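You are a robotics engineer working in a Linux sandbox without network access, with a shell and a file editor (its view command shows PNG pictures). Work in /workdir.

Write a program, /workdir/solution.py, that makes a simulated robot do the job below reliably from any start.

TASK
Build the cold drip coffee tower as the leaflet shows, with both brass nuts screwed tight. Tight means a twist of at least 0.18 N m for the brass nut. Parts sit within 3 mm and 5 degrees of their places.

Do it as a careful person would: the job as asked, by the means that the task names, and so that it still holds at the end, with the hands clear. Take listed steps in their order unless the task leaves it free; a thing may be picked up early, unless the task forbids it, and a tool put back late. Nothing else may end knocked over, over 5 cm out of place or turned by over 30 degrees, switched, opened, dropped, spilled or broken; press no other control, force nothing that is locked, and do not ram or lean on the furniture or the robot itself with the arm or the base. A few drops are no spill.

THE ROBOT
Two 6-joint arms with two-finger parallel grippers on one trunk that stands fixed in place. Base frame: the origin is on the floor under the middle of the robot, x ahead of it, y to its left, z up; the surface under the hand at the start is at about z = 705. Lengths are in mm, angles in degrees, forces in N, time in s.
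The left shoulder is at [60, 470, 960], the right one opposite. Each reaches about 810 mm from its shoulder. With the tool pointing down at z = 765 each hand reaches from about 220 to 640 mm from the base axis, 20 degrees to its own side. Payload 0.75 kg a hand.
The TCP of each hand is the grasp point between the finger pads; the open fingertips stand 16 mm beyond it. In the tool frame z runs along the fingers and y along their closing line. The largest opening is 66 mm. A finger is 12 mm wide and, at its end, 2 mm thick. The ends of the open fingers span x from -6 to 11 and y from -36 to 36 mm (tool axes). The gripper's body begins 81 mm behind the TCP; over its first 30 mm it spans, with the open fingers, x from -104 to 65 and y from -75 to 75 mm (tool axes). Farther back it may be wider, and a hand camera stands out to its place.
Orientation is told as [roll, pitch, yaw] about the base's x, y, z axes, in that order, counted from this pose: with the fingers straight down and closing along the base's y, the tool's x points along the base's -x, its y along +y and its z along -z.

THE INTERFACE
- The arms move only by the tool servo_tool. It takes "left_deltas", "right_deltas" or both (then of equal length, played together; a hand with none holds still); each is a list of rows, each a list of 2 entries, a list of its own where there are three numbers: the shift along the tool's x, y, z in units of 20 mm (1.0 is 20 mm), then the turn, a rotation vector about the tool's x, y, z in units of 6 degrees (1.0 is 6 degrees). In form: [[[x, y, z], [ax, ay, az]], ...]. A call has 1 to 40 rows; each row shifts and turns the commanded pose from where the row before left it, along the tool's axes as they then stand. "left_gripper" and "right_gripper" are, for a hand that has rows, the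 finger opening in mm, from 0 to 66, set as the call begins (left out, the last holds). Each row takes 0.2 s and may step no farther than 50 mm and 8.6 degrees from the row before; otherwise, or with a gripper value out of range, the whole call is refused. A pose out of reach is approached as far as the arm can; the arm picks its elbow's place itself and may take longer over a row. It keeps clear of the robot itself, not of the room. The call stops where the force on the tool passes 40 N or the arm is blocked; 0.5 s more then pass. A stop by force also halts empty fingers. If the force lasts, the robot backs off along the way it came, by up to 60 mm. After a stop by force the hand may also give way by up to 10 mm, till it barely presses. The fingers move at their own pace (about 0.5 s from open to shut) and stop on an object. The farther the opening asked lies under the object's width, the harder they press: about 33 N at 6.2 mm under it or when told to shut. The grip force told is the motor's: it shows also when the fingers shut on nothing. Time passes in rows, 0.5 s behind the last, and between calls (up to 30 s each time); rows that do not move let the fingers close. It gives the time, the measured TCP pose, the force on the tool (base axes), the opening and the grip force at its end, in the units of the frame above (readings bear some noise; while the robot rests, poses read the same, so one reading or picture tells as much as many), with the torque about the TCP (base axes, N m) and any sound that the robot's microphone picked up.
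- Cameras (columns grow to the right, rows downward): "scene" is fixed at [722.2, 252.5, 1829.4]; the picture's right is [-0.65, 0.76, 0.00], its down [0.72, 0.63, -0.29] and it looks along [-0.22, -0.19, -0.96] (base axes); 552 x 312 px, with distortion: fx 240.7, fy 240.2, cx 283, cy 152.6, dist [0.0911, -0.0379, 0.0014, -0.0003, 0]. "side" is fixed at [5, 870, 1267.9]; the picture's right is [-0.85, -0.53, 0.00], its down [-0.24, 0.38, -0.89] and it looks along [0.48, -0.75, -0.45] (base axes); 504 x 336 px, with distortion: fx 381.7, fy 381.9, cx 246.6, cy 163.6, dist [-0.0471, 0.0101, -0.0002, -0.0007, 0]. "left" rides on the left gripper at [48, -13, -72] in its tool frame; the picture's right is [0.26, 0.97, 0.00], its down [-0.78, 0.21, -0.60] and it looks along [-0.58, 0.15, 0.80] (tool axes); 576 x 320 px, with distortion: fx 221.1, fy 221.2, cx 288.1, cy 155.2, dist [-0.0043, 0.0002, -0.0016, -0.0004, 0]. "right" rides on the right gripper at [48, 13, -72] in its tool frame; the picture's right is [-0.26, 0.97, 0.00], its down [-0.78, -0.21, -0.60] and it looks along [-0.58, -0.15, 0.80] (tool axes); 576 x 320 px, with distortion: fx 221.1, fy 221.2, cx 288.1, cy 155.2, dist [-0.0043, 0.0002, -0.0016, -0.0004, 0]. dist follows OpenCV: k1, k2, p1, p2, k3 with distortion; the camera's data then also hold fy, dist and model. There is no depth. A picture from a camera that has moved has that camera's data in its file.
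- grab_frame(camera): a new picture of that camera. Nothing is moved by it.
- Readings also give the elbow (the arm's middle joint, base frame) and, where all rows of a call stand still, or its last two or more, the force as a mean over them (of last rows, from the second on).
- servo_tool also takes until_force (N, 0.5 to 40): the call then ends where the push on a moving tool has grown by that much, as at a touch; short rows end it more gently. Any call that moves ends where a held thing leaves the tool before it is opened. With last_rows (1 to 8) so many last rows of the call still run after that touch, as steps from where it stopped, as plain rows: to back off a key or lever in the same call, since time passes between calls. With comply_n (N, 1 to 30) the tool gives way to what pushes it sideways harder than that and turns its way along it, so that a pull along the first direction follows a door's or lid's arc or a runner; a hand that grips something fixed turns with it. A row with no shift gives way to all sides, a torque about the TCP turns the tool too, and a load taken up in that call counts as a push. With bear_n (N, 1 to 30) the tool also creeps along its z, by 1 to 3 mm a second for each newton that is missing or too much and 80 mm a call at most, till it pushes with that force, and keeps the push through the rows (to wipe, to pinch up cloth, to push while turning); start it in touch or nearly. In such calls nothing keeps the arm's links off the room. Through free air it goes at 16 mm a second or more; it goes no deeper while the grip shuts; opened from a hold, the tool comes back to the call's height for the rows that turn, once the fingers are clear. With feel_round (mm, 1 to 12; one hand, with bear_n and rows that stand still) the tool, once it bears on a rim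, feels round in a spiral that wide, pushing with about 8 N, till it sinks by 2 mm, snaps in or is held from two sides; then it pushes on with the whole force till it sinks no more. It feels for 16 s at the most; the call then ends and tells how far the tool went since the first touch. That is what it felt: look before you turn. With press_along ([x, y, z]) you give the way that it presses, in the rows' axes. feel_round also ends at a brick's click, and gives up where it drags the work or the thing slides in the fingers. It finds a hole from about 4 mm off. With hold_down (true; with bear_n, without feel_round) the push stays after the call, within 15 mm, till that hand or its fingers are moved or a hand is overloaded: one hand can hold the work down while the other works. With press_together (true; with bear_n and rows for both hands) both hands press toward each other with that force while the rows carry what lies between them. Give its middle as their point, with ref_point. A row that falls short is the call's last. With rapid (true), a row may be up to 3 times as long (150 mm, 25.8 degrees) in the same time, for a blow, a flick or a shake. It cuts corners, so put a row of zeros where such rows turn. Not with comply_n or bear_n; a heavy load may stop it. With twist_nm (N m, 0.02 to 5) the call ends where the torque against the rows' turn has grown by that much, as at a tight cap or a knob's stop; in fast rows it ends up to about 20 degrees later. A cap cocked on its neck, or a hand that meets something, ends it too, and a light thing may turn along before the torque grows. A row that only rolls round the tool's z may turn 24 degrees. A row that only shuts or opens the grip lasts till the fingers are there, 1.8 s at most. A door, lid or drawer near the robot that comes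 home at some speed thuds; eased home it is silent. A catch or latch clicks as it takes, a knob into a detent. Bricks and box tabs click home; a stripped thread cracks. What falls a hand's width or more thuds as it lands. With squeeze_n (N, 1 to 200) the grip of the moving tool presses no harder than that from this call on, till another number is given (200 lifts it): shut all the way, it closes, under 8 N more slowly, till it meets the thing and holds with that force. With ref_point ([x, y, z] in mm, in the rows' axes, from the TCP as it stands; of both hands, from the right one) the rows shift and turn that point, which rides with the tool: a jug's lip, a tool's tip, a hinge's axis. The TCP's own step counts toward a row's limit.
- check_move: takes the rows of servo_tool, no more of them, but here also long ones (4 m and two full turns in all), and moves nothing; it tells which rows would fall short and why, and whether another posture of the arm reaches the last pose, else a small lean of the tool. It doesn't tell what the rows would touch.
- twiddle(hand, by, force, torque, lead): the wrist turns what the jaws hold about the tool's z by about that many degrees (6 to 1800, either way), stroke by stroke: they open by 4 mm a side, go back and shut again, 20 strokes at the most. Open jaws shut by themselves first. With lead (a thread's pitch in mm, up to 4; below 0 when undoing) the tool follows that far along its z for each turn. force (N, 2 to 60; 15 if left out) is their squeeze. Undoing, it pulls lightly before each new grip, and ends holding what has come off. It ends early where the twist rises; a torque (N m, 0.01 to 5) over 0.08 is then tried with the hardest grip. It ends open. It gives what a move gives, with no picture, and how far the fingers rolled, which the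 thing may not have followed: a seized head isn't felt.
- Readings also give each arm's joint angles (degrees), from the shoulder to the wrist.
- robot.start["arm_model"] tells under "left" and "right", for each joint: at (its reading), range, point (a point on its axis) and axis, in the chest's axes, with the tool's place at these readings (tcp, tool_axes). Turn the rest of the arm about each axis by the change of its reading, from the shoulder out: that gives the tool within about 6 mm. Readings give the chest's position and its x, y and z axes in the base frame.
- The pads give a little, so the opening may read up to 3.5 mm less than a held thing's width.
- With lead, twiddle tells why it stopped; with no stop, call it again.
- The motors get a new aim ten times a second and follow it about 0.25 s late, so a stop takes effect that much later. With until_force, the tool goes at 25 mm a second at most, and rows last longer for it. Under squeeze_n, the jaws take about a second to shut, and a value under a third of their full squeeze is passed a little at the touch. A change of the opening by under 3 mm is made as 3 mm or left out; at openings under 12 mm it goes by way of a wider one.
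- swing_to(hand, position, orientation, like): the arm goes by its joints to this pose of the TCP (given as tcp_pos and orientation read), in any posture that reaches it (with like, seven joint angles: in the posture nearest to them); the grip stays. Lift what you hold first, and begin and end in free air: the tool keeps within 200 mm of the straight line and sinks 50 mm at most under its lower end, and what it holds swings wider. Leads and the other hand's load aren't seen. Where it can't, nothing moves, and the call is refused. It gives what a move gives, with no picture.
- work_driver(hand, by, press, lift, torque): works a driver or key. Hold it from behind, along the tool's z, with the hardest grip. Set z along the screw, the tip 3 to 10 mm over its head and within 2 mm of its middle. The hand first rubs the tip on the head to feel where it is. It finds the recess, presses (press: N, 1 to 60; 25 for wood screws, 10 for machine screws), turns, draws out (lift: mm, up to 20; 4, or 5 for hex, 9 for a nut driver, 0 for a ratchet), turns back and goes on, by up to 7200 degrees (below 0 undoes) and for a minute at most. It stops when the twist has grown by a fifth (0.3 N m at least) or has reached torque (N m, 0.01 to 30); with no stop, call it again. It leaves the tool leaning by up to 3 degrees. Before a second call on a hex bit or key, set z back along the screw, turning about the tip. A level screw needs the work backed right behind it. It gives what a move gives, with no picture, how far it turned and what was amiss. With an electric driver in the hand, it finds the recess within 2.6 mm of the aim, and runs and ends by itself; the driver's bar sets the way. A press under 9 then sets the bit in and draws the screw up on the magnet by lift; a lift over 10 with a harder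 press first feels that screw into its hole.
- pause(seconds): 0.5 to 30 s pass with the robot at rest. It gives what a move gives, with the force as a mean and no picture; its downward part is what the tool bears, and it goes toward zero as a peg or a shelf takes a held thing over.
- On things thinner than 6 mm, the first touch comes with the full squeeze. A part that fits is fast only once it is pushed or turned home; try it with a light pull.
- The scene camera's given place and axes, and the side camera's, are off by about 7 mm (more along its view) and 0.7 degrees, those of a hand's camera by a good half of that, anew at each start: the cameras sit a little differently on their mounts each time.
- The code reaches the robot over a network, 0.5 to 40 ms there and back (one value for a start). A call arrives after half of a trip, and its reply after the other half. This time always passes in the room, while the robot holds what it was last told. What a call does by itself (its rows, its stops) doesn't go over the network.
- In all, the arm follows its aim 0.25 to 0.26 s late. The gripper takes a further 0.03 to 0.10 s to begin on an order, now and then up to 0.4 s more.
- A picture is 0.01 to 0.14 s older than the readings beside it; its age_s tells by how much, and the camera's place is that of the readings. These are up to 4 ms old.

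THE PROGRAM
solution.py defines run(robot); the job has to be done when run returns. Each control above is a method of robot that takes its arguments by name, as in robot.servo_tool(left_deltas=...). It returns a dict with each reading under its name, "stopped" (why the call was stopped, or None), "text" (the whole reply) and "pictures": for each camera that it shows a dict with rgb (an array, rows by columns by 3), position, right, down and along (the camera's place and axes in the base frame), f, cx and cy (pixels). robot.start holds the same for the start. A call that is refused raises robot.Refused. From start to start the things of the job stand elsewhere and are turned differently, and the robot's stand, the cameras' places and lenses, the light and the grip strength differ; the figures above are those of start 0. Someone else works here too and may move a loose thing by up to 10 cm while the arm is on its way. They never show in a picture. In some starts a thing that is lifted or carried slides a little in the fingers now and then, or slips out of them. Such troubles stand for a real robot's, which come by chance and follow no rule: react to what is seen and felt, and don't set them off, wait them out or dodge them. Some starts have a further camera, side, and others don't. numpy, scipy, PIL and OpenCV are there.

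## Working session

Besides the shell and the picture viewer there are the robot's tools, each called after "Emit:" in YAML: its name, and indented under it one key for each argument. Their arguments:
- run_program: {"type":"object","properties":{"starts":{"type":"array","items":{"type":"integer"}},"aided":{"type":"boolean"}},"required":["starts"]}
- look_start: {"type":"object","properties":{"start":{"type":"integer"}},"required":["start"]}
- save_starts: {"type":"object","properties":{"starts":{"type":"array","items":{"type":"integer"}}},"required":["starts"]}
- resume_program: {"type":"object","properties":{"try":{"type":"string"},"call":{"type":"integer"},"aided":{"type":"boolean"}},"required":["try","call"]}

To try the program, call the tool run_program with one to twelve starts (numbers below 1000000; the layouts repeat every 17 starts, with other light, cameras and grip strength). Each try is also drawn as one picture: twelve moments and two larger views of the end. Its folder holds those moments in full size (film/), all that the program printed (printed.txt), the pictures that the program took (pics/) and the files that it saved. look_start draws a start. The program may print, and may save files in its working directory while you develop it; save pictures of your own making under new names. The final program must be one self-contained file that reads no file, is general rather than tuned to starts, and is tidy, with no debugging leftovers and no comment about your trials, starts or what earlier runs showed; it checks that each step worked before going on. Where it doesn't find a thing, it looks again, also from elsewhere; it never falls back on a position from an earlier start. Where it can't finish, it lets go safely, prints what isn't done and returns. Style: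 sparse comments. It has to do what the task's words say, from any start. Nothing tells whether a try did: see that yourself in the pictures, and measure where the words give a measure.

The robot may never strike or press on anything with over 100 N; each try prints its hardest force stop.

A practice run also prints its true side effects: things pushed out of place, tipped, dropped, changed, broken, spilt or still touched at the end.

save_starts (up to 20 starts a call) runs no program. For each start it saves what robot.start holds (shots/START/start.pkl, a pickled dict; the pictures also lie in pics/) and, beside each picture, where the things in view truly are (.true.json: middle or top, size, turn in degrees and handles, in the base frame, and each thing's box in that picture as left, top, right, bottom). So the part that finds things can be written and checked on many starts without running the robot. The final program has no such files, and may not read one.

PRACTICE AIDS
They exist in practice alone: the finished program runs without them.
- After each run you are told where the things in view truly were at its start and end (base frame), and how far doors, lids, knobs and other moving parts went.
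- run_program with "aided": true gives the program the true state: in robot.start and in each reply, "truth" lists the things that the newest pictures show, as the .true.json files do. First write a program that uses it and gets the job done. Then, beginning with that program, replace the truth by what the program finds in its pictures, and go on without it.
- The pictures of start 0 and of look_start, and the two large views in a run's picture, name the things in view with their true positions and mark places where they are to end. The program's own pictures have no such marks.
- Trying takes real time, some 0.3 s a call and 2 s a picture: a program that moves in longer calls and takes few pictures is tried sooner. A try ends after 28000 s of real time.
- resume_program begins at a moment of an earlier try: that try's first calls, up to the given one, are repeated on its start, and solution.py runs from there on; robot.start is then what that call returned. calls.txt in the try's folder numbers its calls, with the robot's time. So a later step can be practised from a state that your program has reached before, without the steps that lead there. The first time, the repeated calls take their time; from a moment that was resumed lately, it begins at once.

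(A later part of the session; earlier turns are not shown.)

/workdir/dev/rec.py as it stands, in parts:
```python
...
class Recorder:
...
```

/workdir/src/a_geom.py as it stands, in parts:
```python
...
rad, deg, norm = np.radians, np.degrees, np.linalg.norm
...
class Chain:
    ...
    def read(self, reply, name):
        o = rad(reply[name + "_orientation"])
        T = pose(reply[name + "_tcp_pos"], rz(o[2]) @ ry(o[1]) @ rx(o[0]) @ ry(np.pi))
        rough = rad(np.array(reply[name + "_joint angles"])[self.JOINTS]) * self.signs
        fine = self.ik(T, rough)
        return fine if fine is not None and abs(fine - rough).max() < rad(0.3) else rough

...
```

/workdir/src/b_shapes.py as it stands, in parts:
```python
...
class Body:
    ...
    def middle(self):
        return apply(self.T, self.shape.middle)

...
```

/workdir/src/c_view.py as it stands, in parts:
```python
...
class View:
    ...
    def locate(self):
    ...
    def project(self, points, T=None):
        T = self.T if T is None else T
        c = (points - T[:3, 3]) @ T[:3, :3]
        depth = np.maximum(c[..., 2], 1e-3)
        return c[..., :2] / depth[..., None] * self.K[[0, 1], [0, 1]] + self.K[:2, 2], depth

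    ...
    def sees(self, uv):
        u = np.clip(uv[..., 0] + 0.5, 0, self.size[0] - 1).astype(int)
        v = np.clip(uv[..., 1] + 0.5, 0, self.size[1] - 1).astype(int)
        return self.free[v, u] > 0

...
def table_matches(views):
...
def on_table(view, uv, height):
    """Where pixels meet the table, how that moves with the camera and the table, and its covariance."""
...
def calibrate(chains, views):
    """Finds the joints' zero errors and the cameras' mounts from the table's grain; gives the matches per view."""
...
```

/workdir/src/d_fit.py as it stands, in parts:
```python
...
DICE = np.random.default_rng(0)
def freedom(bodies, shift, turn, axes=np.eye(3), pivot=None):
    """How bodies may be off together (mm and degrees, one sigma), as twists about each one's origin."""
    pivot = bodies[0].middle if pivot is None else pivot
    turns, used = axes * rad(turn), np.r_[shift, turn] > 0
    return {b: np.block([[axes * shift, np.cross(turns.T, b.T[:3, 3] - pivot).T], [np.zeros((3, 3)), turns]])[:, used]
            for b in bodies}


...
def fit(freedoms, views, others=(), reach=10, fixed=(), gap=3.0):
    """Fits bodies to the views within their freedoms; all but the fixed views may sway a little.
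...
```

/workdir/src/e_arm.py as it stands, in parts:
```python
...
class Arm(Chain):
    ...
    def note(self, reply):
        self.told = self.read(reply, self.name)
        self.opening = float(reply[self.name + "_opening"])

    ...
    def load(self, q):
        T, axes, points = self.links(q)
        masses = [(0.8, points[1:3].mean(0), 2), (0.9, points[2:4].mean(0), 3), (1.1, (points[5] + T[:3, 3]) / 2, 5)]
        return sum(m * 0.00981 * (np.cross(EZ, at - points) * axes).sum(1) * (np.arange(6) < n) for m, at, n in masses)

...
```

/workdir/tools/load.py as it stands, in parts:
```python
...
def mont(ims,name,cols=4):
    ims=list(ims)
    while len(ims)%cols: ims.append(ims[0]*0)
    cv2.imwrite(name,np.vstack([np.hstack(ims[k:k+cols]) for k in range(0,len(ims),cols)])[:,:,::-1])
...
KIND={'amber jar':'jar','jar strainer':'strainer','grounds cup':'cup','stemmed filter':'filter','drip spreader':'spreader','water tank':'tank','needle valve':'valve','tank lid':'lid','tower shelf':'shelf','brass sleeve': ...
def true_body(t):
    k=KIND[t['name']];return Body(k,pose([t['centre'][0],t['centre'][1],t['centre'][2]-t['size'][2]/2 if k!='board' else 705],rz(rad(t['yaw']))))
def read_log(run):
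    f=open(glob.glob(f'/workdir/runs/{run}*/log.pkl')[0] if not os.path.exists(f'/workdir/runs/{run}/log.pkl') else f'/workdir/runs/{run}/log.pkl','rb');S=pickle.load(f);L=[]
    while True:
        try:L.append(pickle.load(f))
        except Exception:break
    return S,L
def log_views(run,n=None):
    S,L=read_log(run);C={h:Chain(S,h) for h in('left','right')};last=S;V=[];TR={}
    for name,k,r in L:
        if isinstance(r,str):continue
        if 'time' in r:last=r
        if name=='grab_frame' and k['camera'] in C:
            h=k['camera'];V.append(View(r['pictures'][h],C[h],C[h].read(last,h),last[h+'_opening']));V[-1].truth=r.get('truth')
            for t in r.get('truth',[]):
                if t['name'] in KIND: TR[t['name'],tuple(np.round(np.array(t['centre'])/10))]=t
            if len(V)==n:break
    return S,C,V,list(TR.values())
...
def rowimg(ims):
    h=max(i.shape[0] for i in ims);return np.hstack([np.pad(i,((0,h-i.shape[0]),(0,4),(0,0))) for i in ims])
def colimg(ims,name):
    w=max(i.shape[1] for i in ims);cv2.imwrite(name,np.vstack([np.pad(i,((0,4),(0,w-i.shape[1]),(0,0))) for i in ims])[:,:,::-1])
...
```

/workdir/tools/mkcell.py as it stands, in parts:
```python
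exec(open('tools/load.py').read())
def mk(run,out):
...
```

View /workdir/v/a.png

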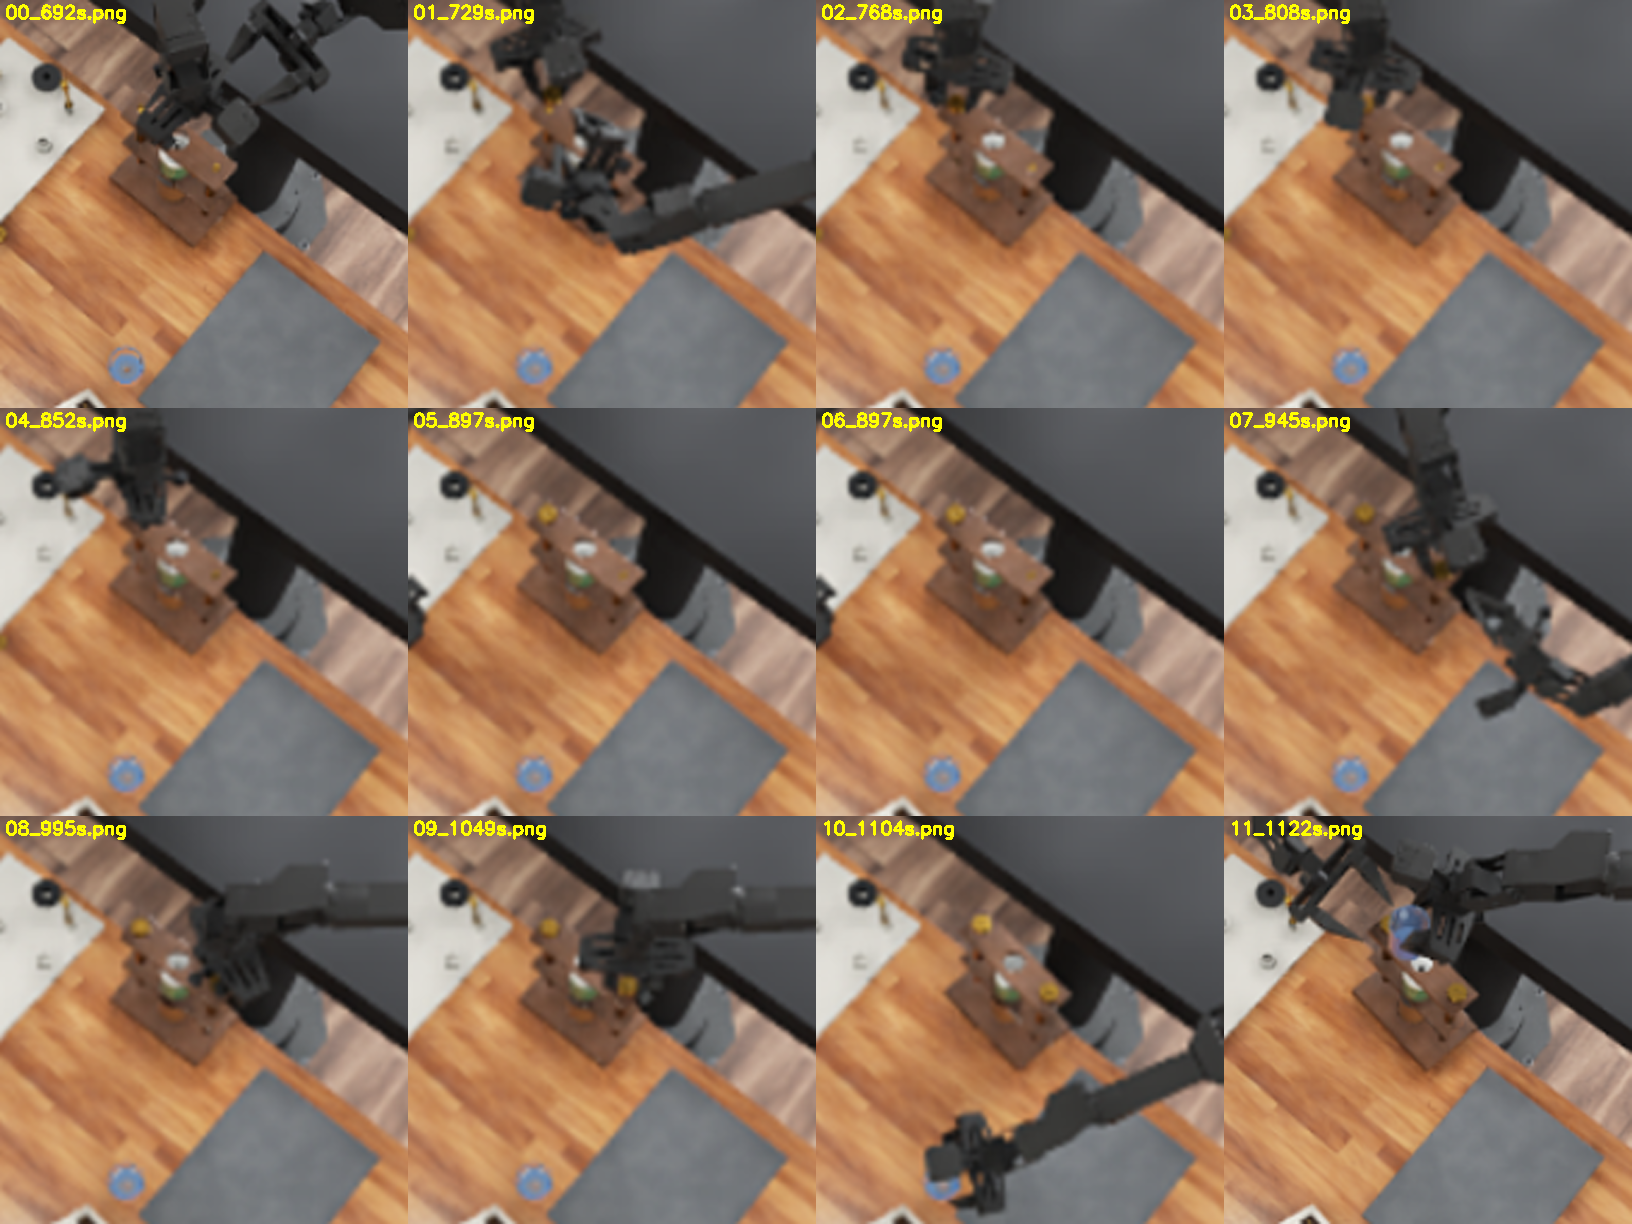

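```bash
cd /workdir && rm -f v/*.png; ls runs/024_start0/film;  cat > /tmp/a.py <<'E'
exec(open('tools/load.py').read())
ims=[]
for f in sorted(glob.glob('runs/025_start0/film/*.png'))[9::2]+sorted(glob.glob('runs/024_start0/film/*.png'))[9:]:
    im=cv2.imread(f)[:,:,::-1];im=cv2.resize(im[100:210,290:400],(320,320),interpolation=cv2.INTER_CUBIC);cv2.putText(im,f[5:8]+os.path.basename(f),(5,18),0,.6,(255,255,0),2);ims.append(im)
S,L=read_log('027_start0');S5,L5=read_log('025_start0')
a=S['pictures']['left']['rgb'];b=L5[265][2]['pictures']['left']['rgb'];c=L[5][2]['pictures']['left']['rgb']
colimg([rowimg(ims),rowimg([a,b,c])],'v/a.png')
E
python /tmp/a.py
```

```text
00_692s.png
01_731s.png
02_772s.png
03_816s.png
04_862s.png
05_907s.png
06_1006s.png
07_1063s.png
08_1122s.png
09_1181s.png
10_1246s.png
11_1270s.png
```

View /workdir/v/a.png

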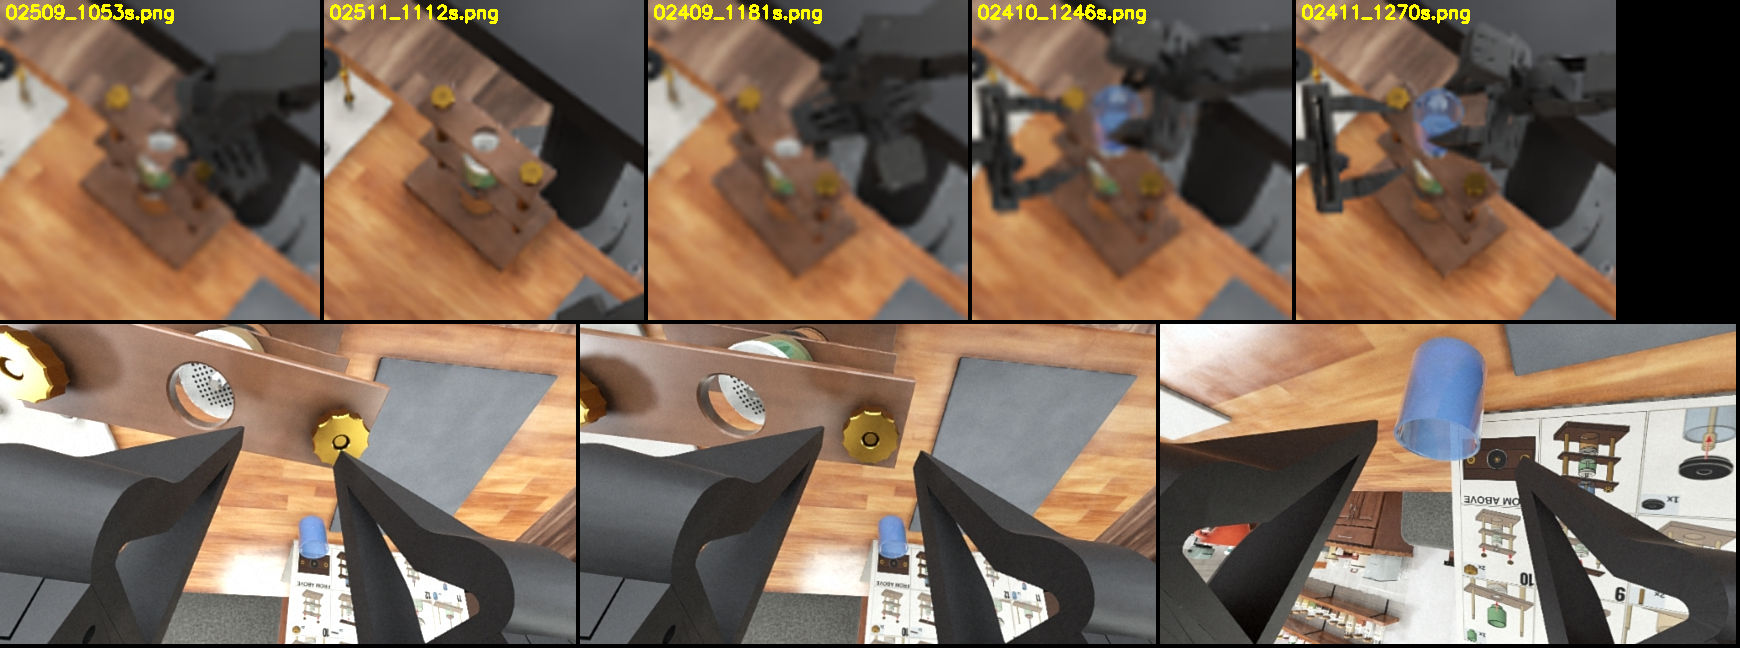

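```bash
cd /workdir && rm -f v/*.png; cat > /tmp/a.py <<'E'
exec(open('tools/load.py').read())
cell=load('runs/026_start9/ck_survey.pkl')
mont([cv2.resize(v.rgb,None,fx=.8,fy=.8,interpolation=cv2.INTER_AREA) for v in cell.views],'v/a.png',4)
print([round(v.grain,1) for v in cell.views])
E
python /tmp/a.py
```

```text
[np.float32(5.2), np.float32(5.5), np.float32(5.8), np.float32(5.0), np.float32(5.2), np.float32(5.8), np.float32(4.9), np.float32(5.2), np.float32(5.5), np.float32(5.4), np.float32(5.4), np.float32(5.8), np.float32(6.3), np.float32(6.4), np.float32(6.6), np.float32(6.3), np.float32(6.2), np.float32(6.6), np.float32(6.4), np.float32(6.3), np.float32(6.6), np.float32(6.5), np.float32(6.5), np.float32(6.6)]
```

View /workdir/v/a.png

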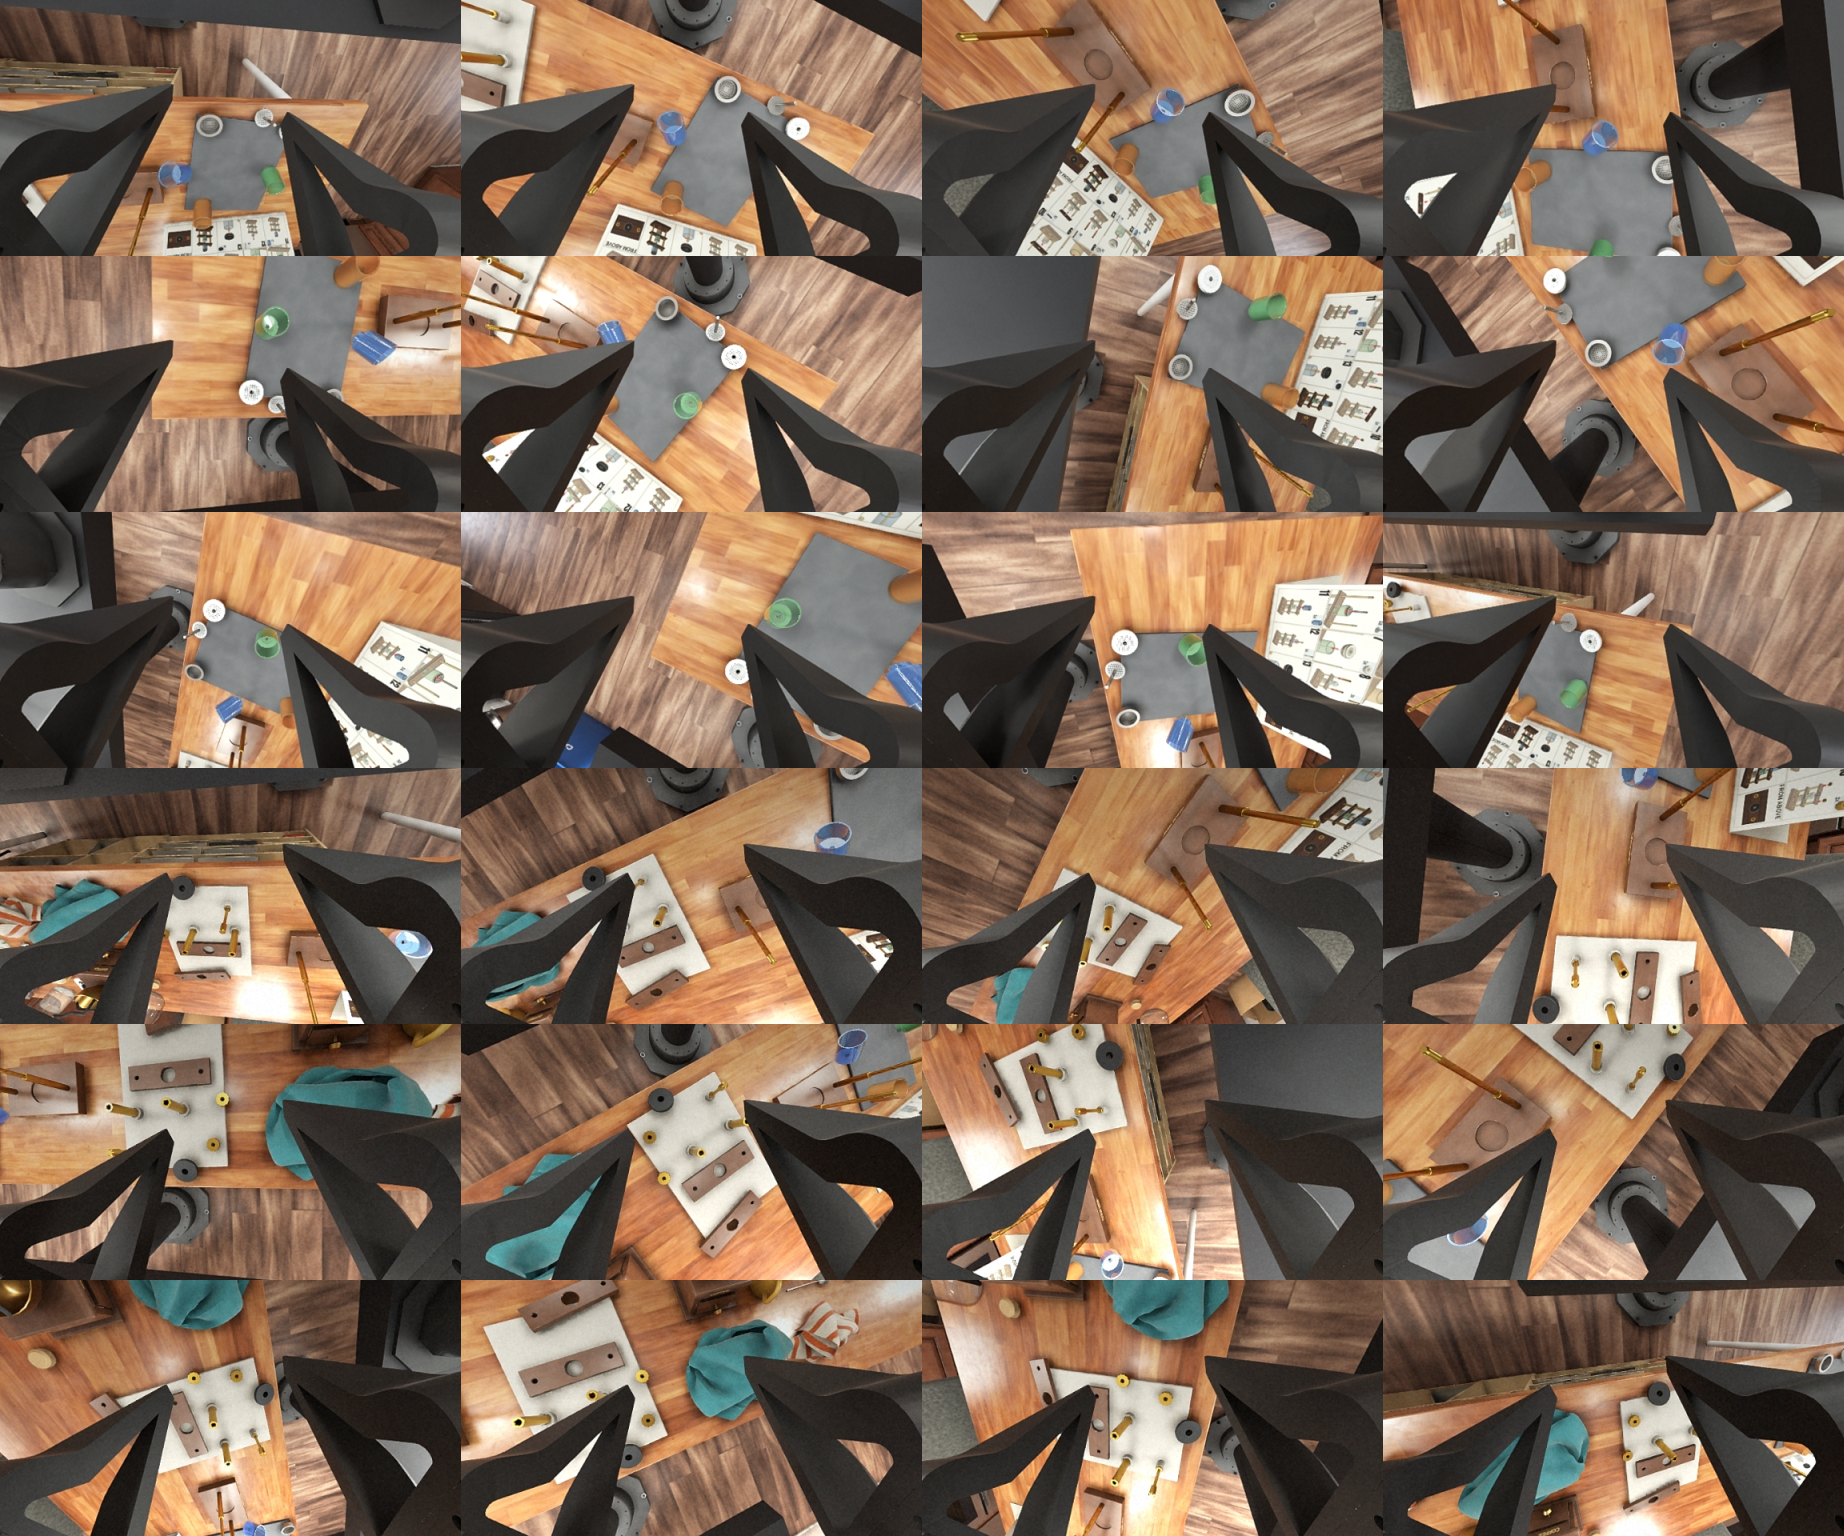

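```bash
cd /workdir && cat >> tools/load.py <<'E'
def survey_run(s): return f'012_start{s}' if s<6 else f'026_start{s}'
def truth(s):
    import json
    T={}
    for f in glob.glob(f'/workdir/shots/{s%17}/pics/*.true.json'):
        for t in json.load(open(f))['things']:
            if t['name'] in KIND: T[t['name'],tuple(t['centre'])]=t
    return list(T.values())
def raw_cell(s,cls=None):
    S,C,V,TR=log_views(survey_run(s));_,L=read_log(survey_run(s))
    r=Recorder.__new__(Recorder);r.__dict__.update(start=S)
    cell=(cls or Builder)(r);V=V[:12]+V[16:28] if len(V)==32 else V[:24]
    for v in V: v.chain=cell.arms[v.chain is C['right']]
    cell.views=V
    last=[x for x in L if not isinstance(x[2],str) and 'time' in x[2]][-1][2]
    for a in cell.arms:a.note(last)
    return cell,TR
def cal_error(cell,TR):
    B=[true_body(t) for t in TR];E=[]
    for b,tt in zip(B,TR):
        if tt['tilt'] or b.kind not in ('tank','strainer','shelf','cup','sleeve','lid','spreader','base','nut'):continue
        for arm in cell.arms:
            b=true_body(tt)
            vs=sorted([v for v in cell.views if v.chain is arm and v.sees(v.project(b.middle[None])[0])[0] and norm(v.T[:3,3]-b.middle)<480],key=lambda v:norm(v.T[:3,3]-b.middle))[:8]
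            if len(vs)<3: continue
            m=b.middle;fit([freedom([b],(4,4,4),(.3,.3,1))],vs,[x for x in B if norm(x.middle-m)>1]);E.append(np.r_[b.middle-m,b.score])
    E=np.array(E);return f'err mean {E[:,:3].mean(0)} sd {E[:,:3].std(0)} max {abs(E[:,:3]).max(0)} score {E[:,3].mean():.2f}'
E
cat > /tmp/a.py <<'E'
exec(open('tools/load.py').read())
for s in map(int,sys.argv[1:]):
    cell,TR=raw_cell(s);t=time.time();c=calibrate(cell.arms,cell.views);x,sd=calibrate.info
    print(s,'n',c.sum(),c.min(),'off',deg(x[:6]).round(1),deg(x[12:18]).round(1),'tab',x[-1].round(1),cal_error(cell,TR),f'{time.time()-t:.0f}s',flush=True)
E
(python /tmp/a.py 0 2 4 6 8 10 12 14 16 > /tmp/o1 & python /tmp/a.py 1 3 5 7 9 11 13 15 > /tmp/o2; wait); cat /tmp/o1 /tmp/o2 | sed 's/  */ /g'
```

```text
0 n 3400 28 off [-1.3 0.5 -0.3 1.5 -2.4 -1.1] [-1.2 -0.1 0.3 1.1 1.2 1.3] tab 0.5 err mean [-0.2 -4.2 -2.16] sd [4.34 1.42 2.76] max [6.62 6.29 8.05] score 0.72 11s
2 n 3918 7 off [-0.7 0.5 -0.4 3.8 1.6 1. ] [-1.3 -0.3 0.2 5. -0.4 -1.4] tab 0.1 err mean [-1.23 5.2 -1.49] sd [1.11 0.69 1.66] max [3.41 6.65 3.89] score 0.73 10s
4 n 6690 66 off [ 1.4 -0.5 0.5 -2.4 1.1 0.1] [ 1.4 0. -0. -2.4 -1.7 1.4] tab 1.8 err mean [ 0.83 2.14 -0.16] sd [2.71 0.77 0.75] max [4.81 3.1 1.51] score 0.74 9s
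6 n 7080 57 off [ 0.2 -0.2 0.3 0.5 1.6 -1.3] [-0.4 -0.1 -0.2 2.3 0.4 1.7] tab 2.2 err mean [-3.01 2.99 -0.35] sd [2.48 1.13 2. ] max [6.74 4.35 4.37] score 0.76 10s
8 n 7070 79 off [-0.6 0.3 0.2 3.4 2.1 1. ] [ 0.7 0.1 0.1 -0.3 -0.4 2.1] tab -1.2 err mean [-3.84 4.56 -2.3 ] sd [3.05 1.09 1.18] max [9.06 6.35 5.29] score 0.79 10s
10 n 4036 8 off [ 1.4 0. -0.5 -4.2 1.8 -0.4] [-0.5 -1. 0.7 2. -0.1 -5.3] tab 1.6 err mean [-1.99 -1.66 0.05] sd [0.96 1.14 1.97] max [4.2 3.38 3.47] score 0.69 10s
12 n 3172 4 off [ 0.4 -0.4 0.4 -1.4 1. 0.9] [ 1.1 0.2 -0.1 -2.2 0.8 -0.6] tab 2.8 err mean [-3.93 -0.2 -1.06] sd [1. 1.57 1.23] max [5.77 3.02 3.19] score 0.73 10s
14 n 4076 0 off [-0.6 -3.6 2.5 3.7 -3.8 2. ] [ 0.1 -0. -0.1 -0.9 0.3 -1.1] tab 2.2 err mean [ 1.62 0.83 -0.92] sd [2.72 4.52 2.29] max [ 6.86 11.63 5.21] score 0.68 10s
16 n 4942 33 off [ 0.3 0.1 -0.4 -0.7 -0.1 -0.5] [-0. 0.1 -0.3 -0.1 0.2 1.4] tab 1.6 err mean [ 1.61 -0.44 -0.54] sd [0.66 0.38 1.35] max [2.88 0.87 2.55] score 0.74 10s
1 n 9604 185 off [-0.5 0.1 -0.1 0.9 1.5 1.1] [-0.4 -0.2 0.1 0.6 2.7 -3.7] tab 1.7 err mean [-6.96 0.14 -0.65] sd [1.86 0.71 1.17] max [9.86 1.87 2.85] score 0.76 10s
3 n 4626 20 off [-0.1 0.2 -0.2 1.5 1.4 -0.5] [ 0.4 0.1 -0.2 0.1 -0.3 0.1] tab 1.6 err mean [-0.54 2.99 -0.2 ] sd [1.78 0.57 0.54] max [4.1 4.02 1.13] score 0.75 9s
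5 n 3812 65 off [-0.7 0.3 -0.4 2.1 0.5 1. ] [-0.2 -0.1 0.2 0.4 -0.1 -2.7] tab 1.1 err mean [ 0.12 0.56 -1.48] sd [0.65 0.36 1.28] max [1.84 1.33 3.54] score 0.74 9s
7 n 4778 76 off [ 0.2 -0. -0.3 -1.1 -1.1 -2.5] [ 0.6 -0.1 0.3 -2.2 -1.4 1.8] tab 0.7 err mean [ 4.07 -1.8 -1.27] sd [1.05 0.41 1.64] max [5.93 2.51 4.48] score 0.73 10s
9 n 928 0 off [ 0.7 -0.2 -2.6 -1.6 6.1 1.9] [ 1.6 -0.2 0.4 -0.1 0.3 -2.4] tab -1.2 err mean [-4.59 4.66 -0.17] sd [2.44 4.21 2.5 ] max [ 9.03 11.84 5.99] score 0.51 11s
11 n 4712 17 off [-0.5 0.5 -1. 0.3 -1.2 -0.6] [ 1.2 -0.1 0.6 -4. -2.1 1.3] tab 0.4 err mean [ 5.13 -2.62 -1.16] sd [2.02 0.59 1.59] max [9.22 3.33 3.91] score 0.76 10s
13 n 5584 41 off [ 1.2 0. -0.4 -1.7 0.9 0.2] [ 2. 0. -0. -3.6 -3. 2.1] tab 2.5 err mean [4.62 3.29 0.22] sd [3.05 0.88 0.92] max [8.14 5.38 2.03] score 0.75 10s
15 n 6880 101 off [ 0.2 0.2 -0.1 0.3 1.3 2.1] [ 0.6 0.2 0. -0.9 -0.2 -3.4] tab -0.3 err mean [-1.8 2.03 -1.72] sd [1.28 0.8 1.32] max [4.19 3.59 3.75] score 0.75 10s
```

```bash
cd /workdir && cat > /tmp/a.py <<'E'
exec(open('tools/load.py').read())
for s in map(int,sys.argv[1:]):
    cell,TR=raw_cell(s);V=cell.views
    M=table_matches(V);print(s,'pairs',len(M),sum(len(m[2]) for m in M))
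    d=[(m[0],m[1],len(m[2]),np.median(on_table(V[m[0]],m[2],705)[0]-on_table(V[m[1]],m[3],705)[0],0).round().astype(int).tolist(),np.median(on_table(V[m[0]],m[2],705)[0],0).round().astype(int).tolist()) for m in M]
    print(d[:40])
    for k in range(3):
        c=calibrate(cell.arms,cell.views);x,sd=calibrate.info
        print(s,'n',c.sum(),c.min(),'off',deg(x[:6]).round(1),deg(x[12:18]).round(1),'tab',x[-1].round(1),cal_error(cell,TR),flush=True)
        for a in cell.arms: a.keep=(a.offsets,a.mount)
        M=table_matches(V);tm=table_matches;table_matches=lambda v:M
        for a in cell.arms: a.offsets=np.zeros(6);a.mount=a.told_mount.copy()
        for v in V: v.play=np.zeros(6);v.locate()
        c=calibrate(cell.arms,cell.views);table_matches=tm;x,sd=calibrate.info
        print(s,'n',c.sum(),c.min(),'off',deg(x[:6]).round(1),deg(x[12:18]).round(1),'tab',x[-1].round(1),cal_error(cell,TR),flush=True)
        break
E
(python /tmp/a.py 9 > /tmp/o1 & python /tmp/a.py 14 > /tmp/o2; wait); cat /tmp/o1 /tmp/o2 | sed 's/  */ /g'
```

```text
9 pairs 69 2706
[(0, 1, 10, [5, -8], [455, 142]), (0, 6, 130, [-17, -8], [249, 154]), (1, 2, 135, [-17, 78], [263, 286]), (1, 3, 46, [6, -7], [456, 112]), (1, 5, 15, [-5, -29], [436, 103]), (1, 6, 21, [8, 25], [438, 39]), (1, 7, 101, [-27, 37], [270, 457]), (1, 14, 14, [25, -10], [498, -138]), (1, 15, 13, [24, -10], [508, -102]), (1, 19, 11, [22, -15], [499, -197]), (2, 3, 26, [2, -7], [478, 57]), (2, 5, 11, [-9, -31], [432, 104]), (2, 6, 14, [2, 21], [449, 71]), (2, 7, 71, [-7, -53], [279, 315]), (2, 14, 23, [14, -9], [576, 32]), (2, 15, 23, [16, 56], [287, 137]), (2, 19, 28, [8, 56], [299, 149]), (3, 5, 16, [-11, -24], [431, 86]), (3, 6, 26, [2, 32], [438, 19]), (3, 7, 70, [4, 6], [266, -12]), (3, 14, 15, [12, 65], [296, -60]), (4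, 5, 88, [5, 55], [254, 547]), (4, 8, 52, [-23, -20], [233, 509]), (4, 9, 212, [-24, 55], [508, 702]), (4, 10, 47, [14, -9], [270, 570]), (4, 11, 31, [-6, -10], [591, 508]), (5, 6, 14, [14, 58], [433, 70]), (5, 7, 13, [16, 41], [398, 143]), (5, 8, 70, [-28, -77], [253, 429]), (5, 9, 137, [-12, -2], [263, 507]), (5, 10, 64, [9, -64], [257, 509]), (5, 11, 16, [1, -7], [643, 496]), (6, 8, 10, [-9, -32], [525, 438]), (7, 14, 19, [5, 57], [294, -73]), (8, 9, 68, [20, 73], [260, 514]), (8, 10, 77, [1, 10], [556, 515]), (8, 11, 21, [5, -18], [578, 538]), (9, 10, 39, [-8, -4], [584, 515]), (9, 11, 29, [-2, -32], [630, 512]), (10, 11, 34, [5, -27], [597, 519])]
9 n 928 0 off [ 0.7 -0.2 -2.6 -1.6 6.1 1.9] [ 1.6 -0.2 0.4 -0.1 0.3 -2.4] tab -1.2 err mean [-4.8 4.78 -1.19] sd [2.22 5.06 2.81] max [ 8. 11.74 6.78] score 0.52
9 n 934 0 off [-0.4 -3.2 5.2 -0.2 2.1 -1.2] [ 0.9 0. 0.5 0. 0.8 -1.2] tab 0.0 err mean [-5.28 2.88 -1.48] sd [4.38 6.31 1.3 ] max [ 9.43 12.45 4.01] score 0.51
14 pairs 107 4204
[(0, 1, 47, [-20, 38], [598, 321]), (0, 2, 43, [-8, 36], [593, 260]), (0, 3, 54, [-11, 50], [596, 289]), (0, 6, 63, [-21, -17], [576, 329]), (0, 7, 23, [-25, 23], [599, 206]), (0, 14, 14, [-73, 37], [634, 190]), (0, 15, 11, [-78, 40], [602, 170]), (0, 19, 12, [-68, 43], [623, 114]), (1, 2, 146, [14, -16], [668, 189]), (1, 3, 147, [11, 7], [648, 281]), (1, 6, 35, [3, -53], [601, 312]), (1, 7, 81, [-8, -27], [652, 108]), (1, 14, 37, [-60, -10], [647, 136]), (1, 15, 36, [-60, -31], [673, 71]), (1, 19, 19, [-55, -20], [643, 75]), (2, 3, 124, [-3, 20], [632, 295]), (2, 6, 22, [-9, -54], [585, 312]), (2, 7, 64, [-20, -15], [631, 137]), (2, 13, 15, [-48, 23], [624, -132]), (2, 14, 56, [-70, 2], [644, 140]), (2, 15, 38, [-72, -10], [633, 128]), (2, 19, 29, [-66, -5], [619, 104]), (3, 6, 50, [-8, -67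], [587, 300]), (3, 7, 90, [-12, -27], [573, 165]), (3, 13, 24, [-34, 12], [635, -124]), (3, 14, 37, [-64, -13], [637, 139]), (3, 15, 20, [-35, -9], [583, -56]), (3, 16, 10, [-50, -6], [605, -129]), (3, 19, 18, [-58, -17], [627, 106]), (4, 5, 79, [26, 28], [299, 614]), (4, 8, 96, [-15, -38], [526, 529]), (4, 9, 142, [13, 17], [576, 649]), (4, 10, 76, [49, -40], [562, 560]), (4, 11, 19, [-25, -20], [468, 403]), (5, 6, 10, [41, -19], [633, 321]), (5, 7, 10, [25, -30], [292, 441]), (5, 8, 31, [-27, -84], [611, 536]), (5, 9, 112, [-1, 1], [302, 593]), (5, 10, 32, [10, -58], [285, 533]), (5, 11, 22, [-54, 3], [419, 408])]
14 n 4076 0 off [-0.6 -3.6 2.5 3.7 -3.8 2. ] [ 0.1 -0. -0.1 -0.9 0.3 -1.1] tab 2.2 err mean [ 1.52 0.84 -0.91] sd [2.55 4.43 2.28] max [ 6.71 11.01 5.37] score 0.69
14 n 4014 16 off [-2. -0.3 -0.8 5.6 -3.7 0.5] [-1.3 0.2 -0.1 -0.9 0.3 -0.9] tab 1.4 err mean [ 5.69 -6.77 -0.59] sd [5.03 3.8 1.16] max [13.64 12.74 2.75] score 0.74
```

```bash
cd /workdir && cat > /tmp/a.py <<'E'
exec(open('tools/load.py').read())
for s in range(17):
    cell,TR=raw_cell(s);b=[true_body(t) for t in truth(s) if 'base' in t['name']][0].middle;o=f'{s:2d}'
    for arm in cell.arms:
        F=[];T=[]
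        for v in cell.views:
            if v.chain is not arm: continue
            im=cv2.GaussianBlur(v.smooth,(0,0),3);sat=(im[...,0]-im[...,2])/(im.sum(2)+1)
            for L,xs,ys in((F,(b[0]-400,b[0]-300),(-500,500)),(T,(b[0]-170,b[0]-110),(b[1]-130,b[1]+130))):
                P=np.c_[DICE.uniform(*xs,500),DICE.uniform(*ys,500),np.full(500,705)];P=P[P[:,0]>170]
                uv=v.project(P)[0];uv=uv[v.sees(uv)].astype(int);L+=list(sat[uv[:,1],uv[:,0]])
        o+=f'  {arm.name[0]} floor {np.percentile(F or [0],[50,90,98])} table {np.percentile(T,[2,10,50])}'
    print(o)
E
python /tmp/a.py | sed 's/  */ /g'
```

```text
 0 l floor [0.11 0.15 0.17] table [0. 0.09 0.22] r floor [0.12 0.15 0.17] table [0.13 0.17 0.21]
 1 l floor [0. 0. 0.] table [0. 0.05 0.26] r floor [0. 0. 0.] table [0.06 0.13 0.25]
 2 l floor [0.16 0.23 0.25] table [0.21 0.23 0.27] r floor [0.12 0.19 0.19] table [0.01 0.03 0.18]
 3 l floor [0. 0. 0.] table [0.01 0.09 0.25] r floor [0. 0. 0.] table [0.06 0.09 0.27]
 4 l floor [0. 0. 0.] table [0. 0.05 0.27] r floor [0. 0. 0.] table [0.01 0.05 0.2 ]
 5 l floor [0.08 0.13 0.14] table [-0.01 -0. 0.21] r floor [0.14 0.16 0.16] table [0.05 0.1 0.23]
 6 l floor [0.12 0.16 0.18] table [0. 0.2 0.26] r floor [0.15 0.19 0.19] table [0.06 0.11 0.23]
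 7 l floor [0.09 0.14 0.15] table [0.01 0.05 0.23] r floor [0.16 0.19 0.2 ] table [0.07 0.14 0.24]
 8 l floor [0.15 0.21 0.21] table [0.08 0.23 0.29] r floor [0.09 0.13 0.14] table [0.04 0.08 0.19]
 9 l floor [0.13 0.18 0.2 ] table [0.03 0.15 0.23] r floor [0.15 0.19 0.21] table [0.09 0.15 0.21]
10 l floor [0.12 0.16 0.17] table [0.02 0.12 0.23] r floor [0.12 0.17 0.19] table [0.03 0.11 0.21]
11 l floor [0.08 0.13 0.16] table [0. 0.15 0.23] r floor [0.1 0.16 0.17] table [0.01 0.06 0.18]Traceback (most recent call last):
  File "/tmp/a.py", line 3, in <module>
    cell,TR=raw_cell(s);b=[true_body(t) for t in truth(s) if 'base' in t['name']][0].middle;o=f'{s:2d}'
                          ~~~~~~~~~~~~~~~~~~~~~~~~~~~~~~~~~~~~~~~~~~~~~~~~~~~~~~~^^^
IndexError: list index out of range
```

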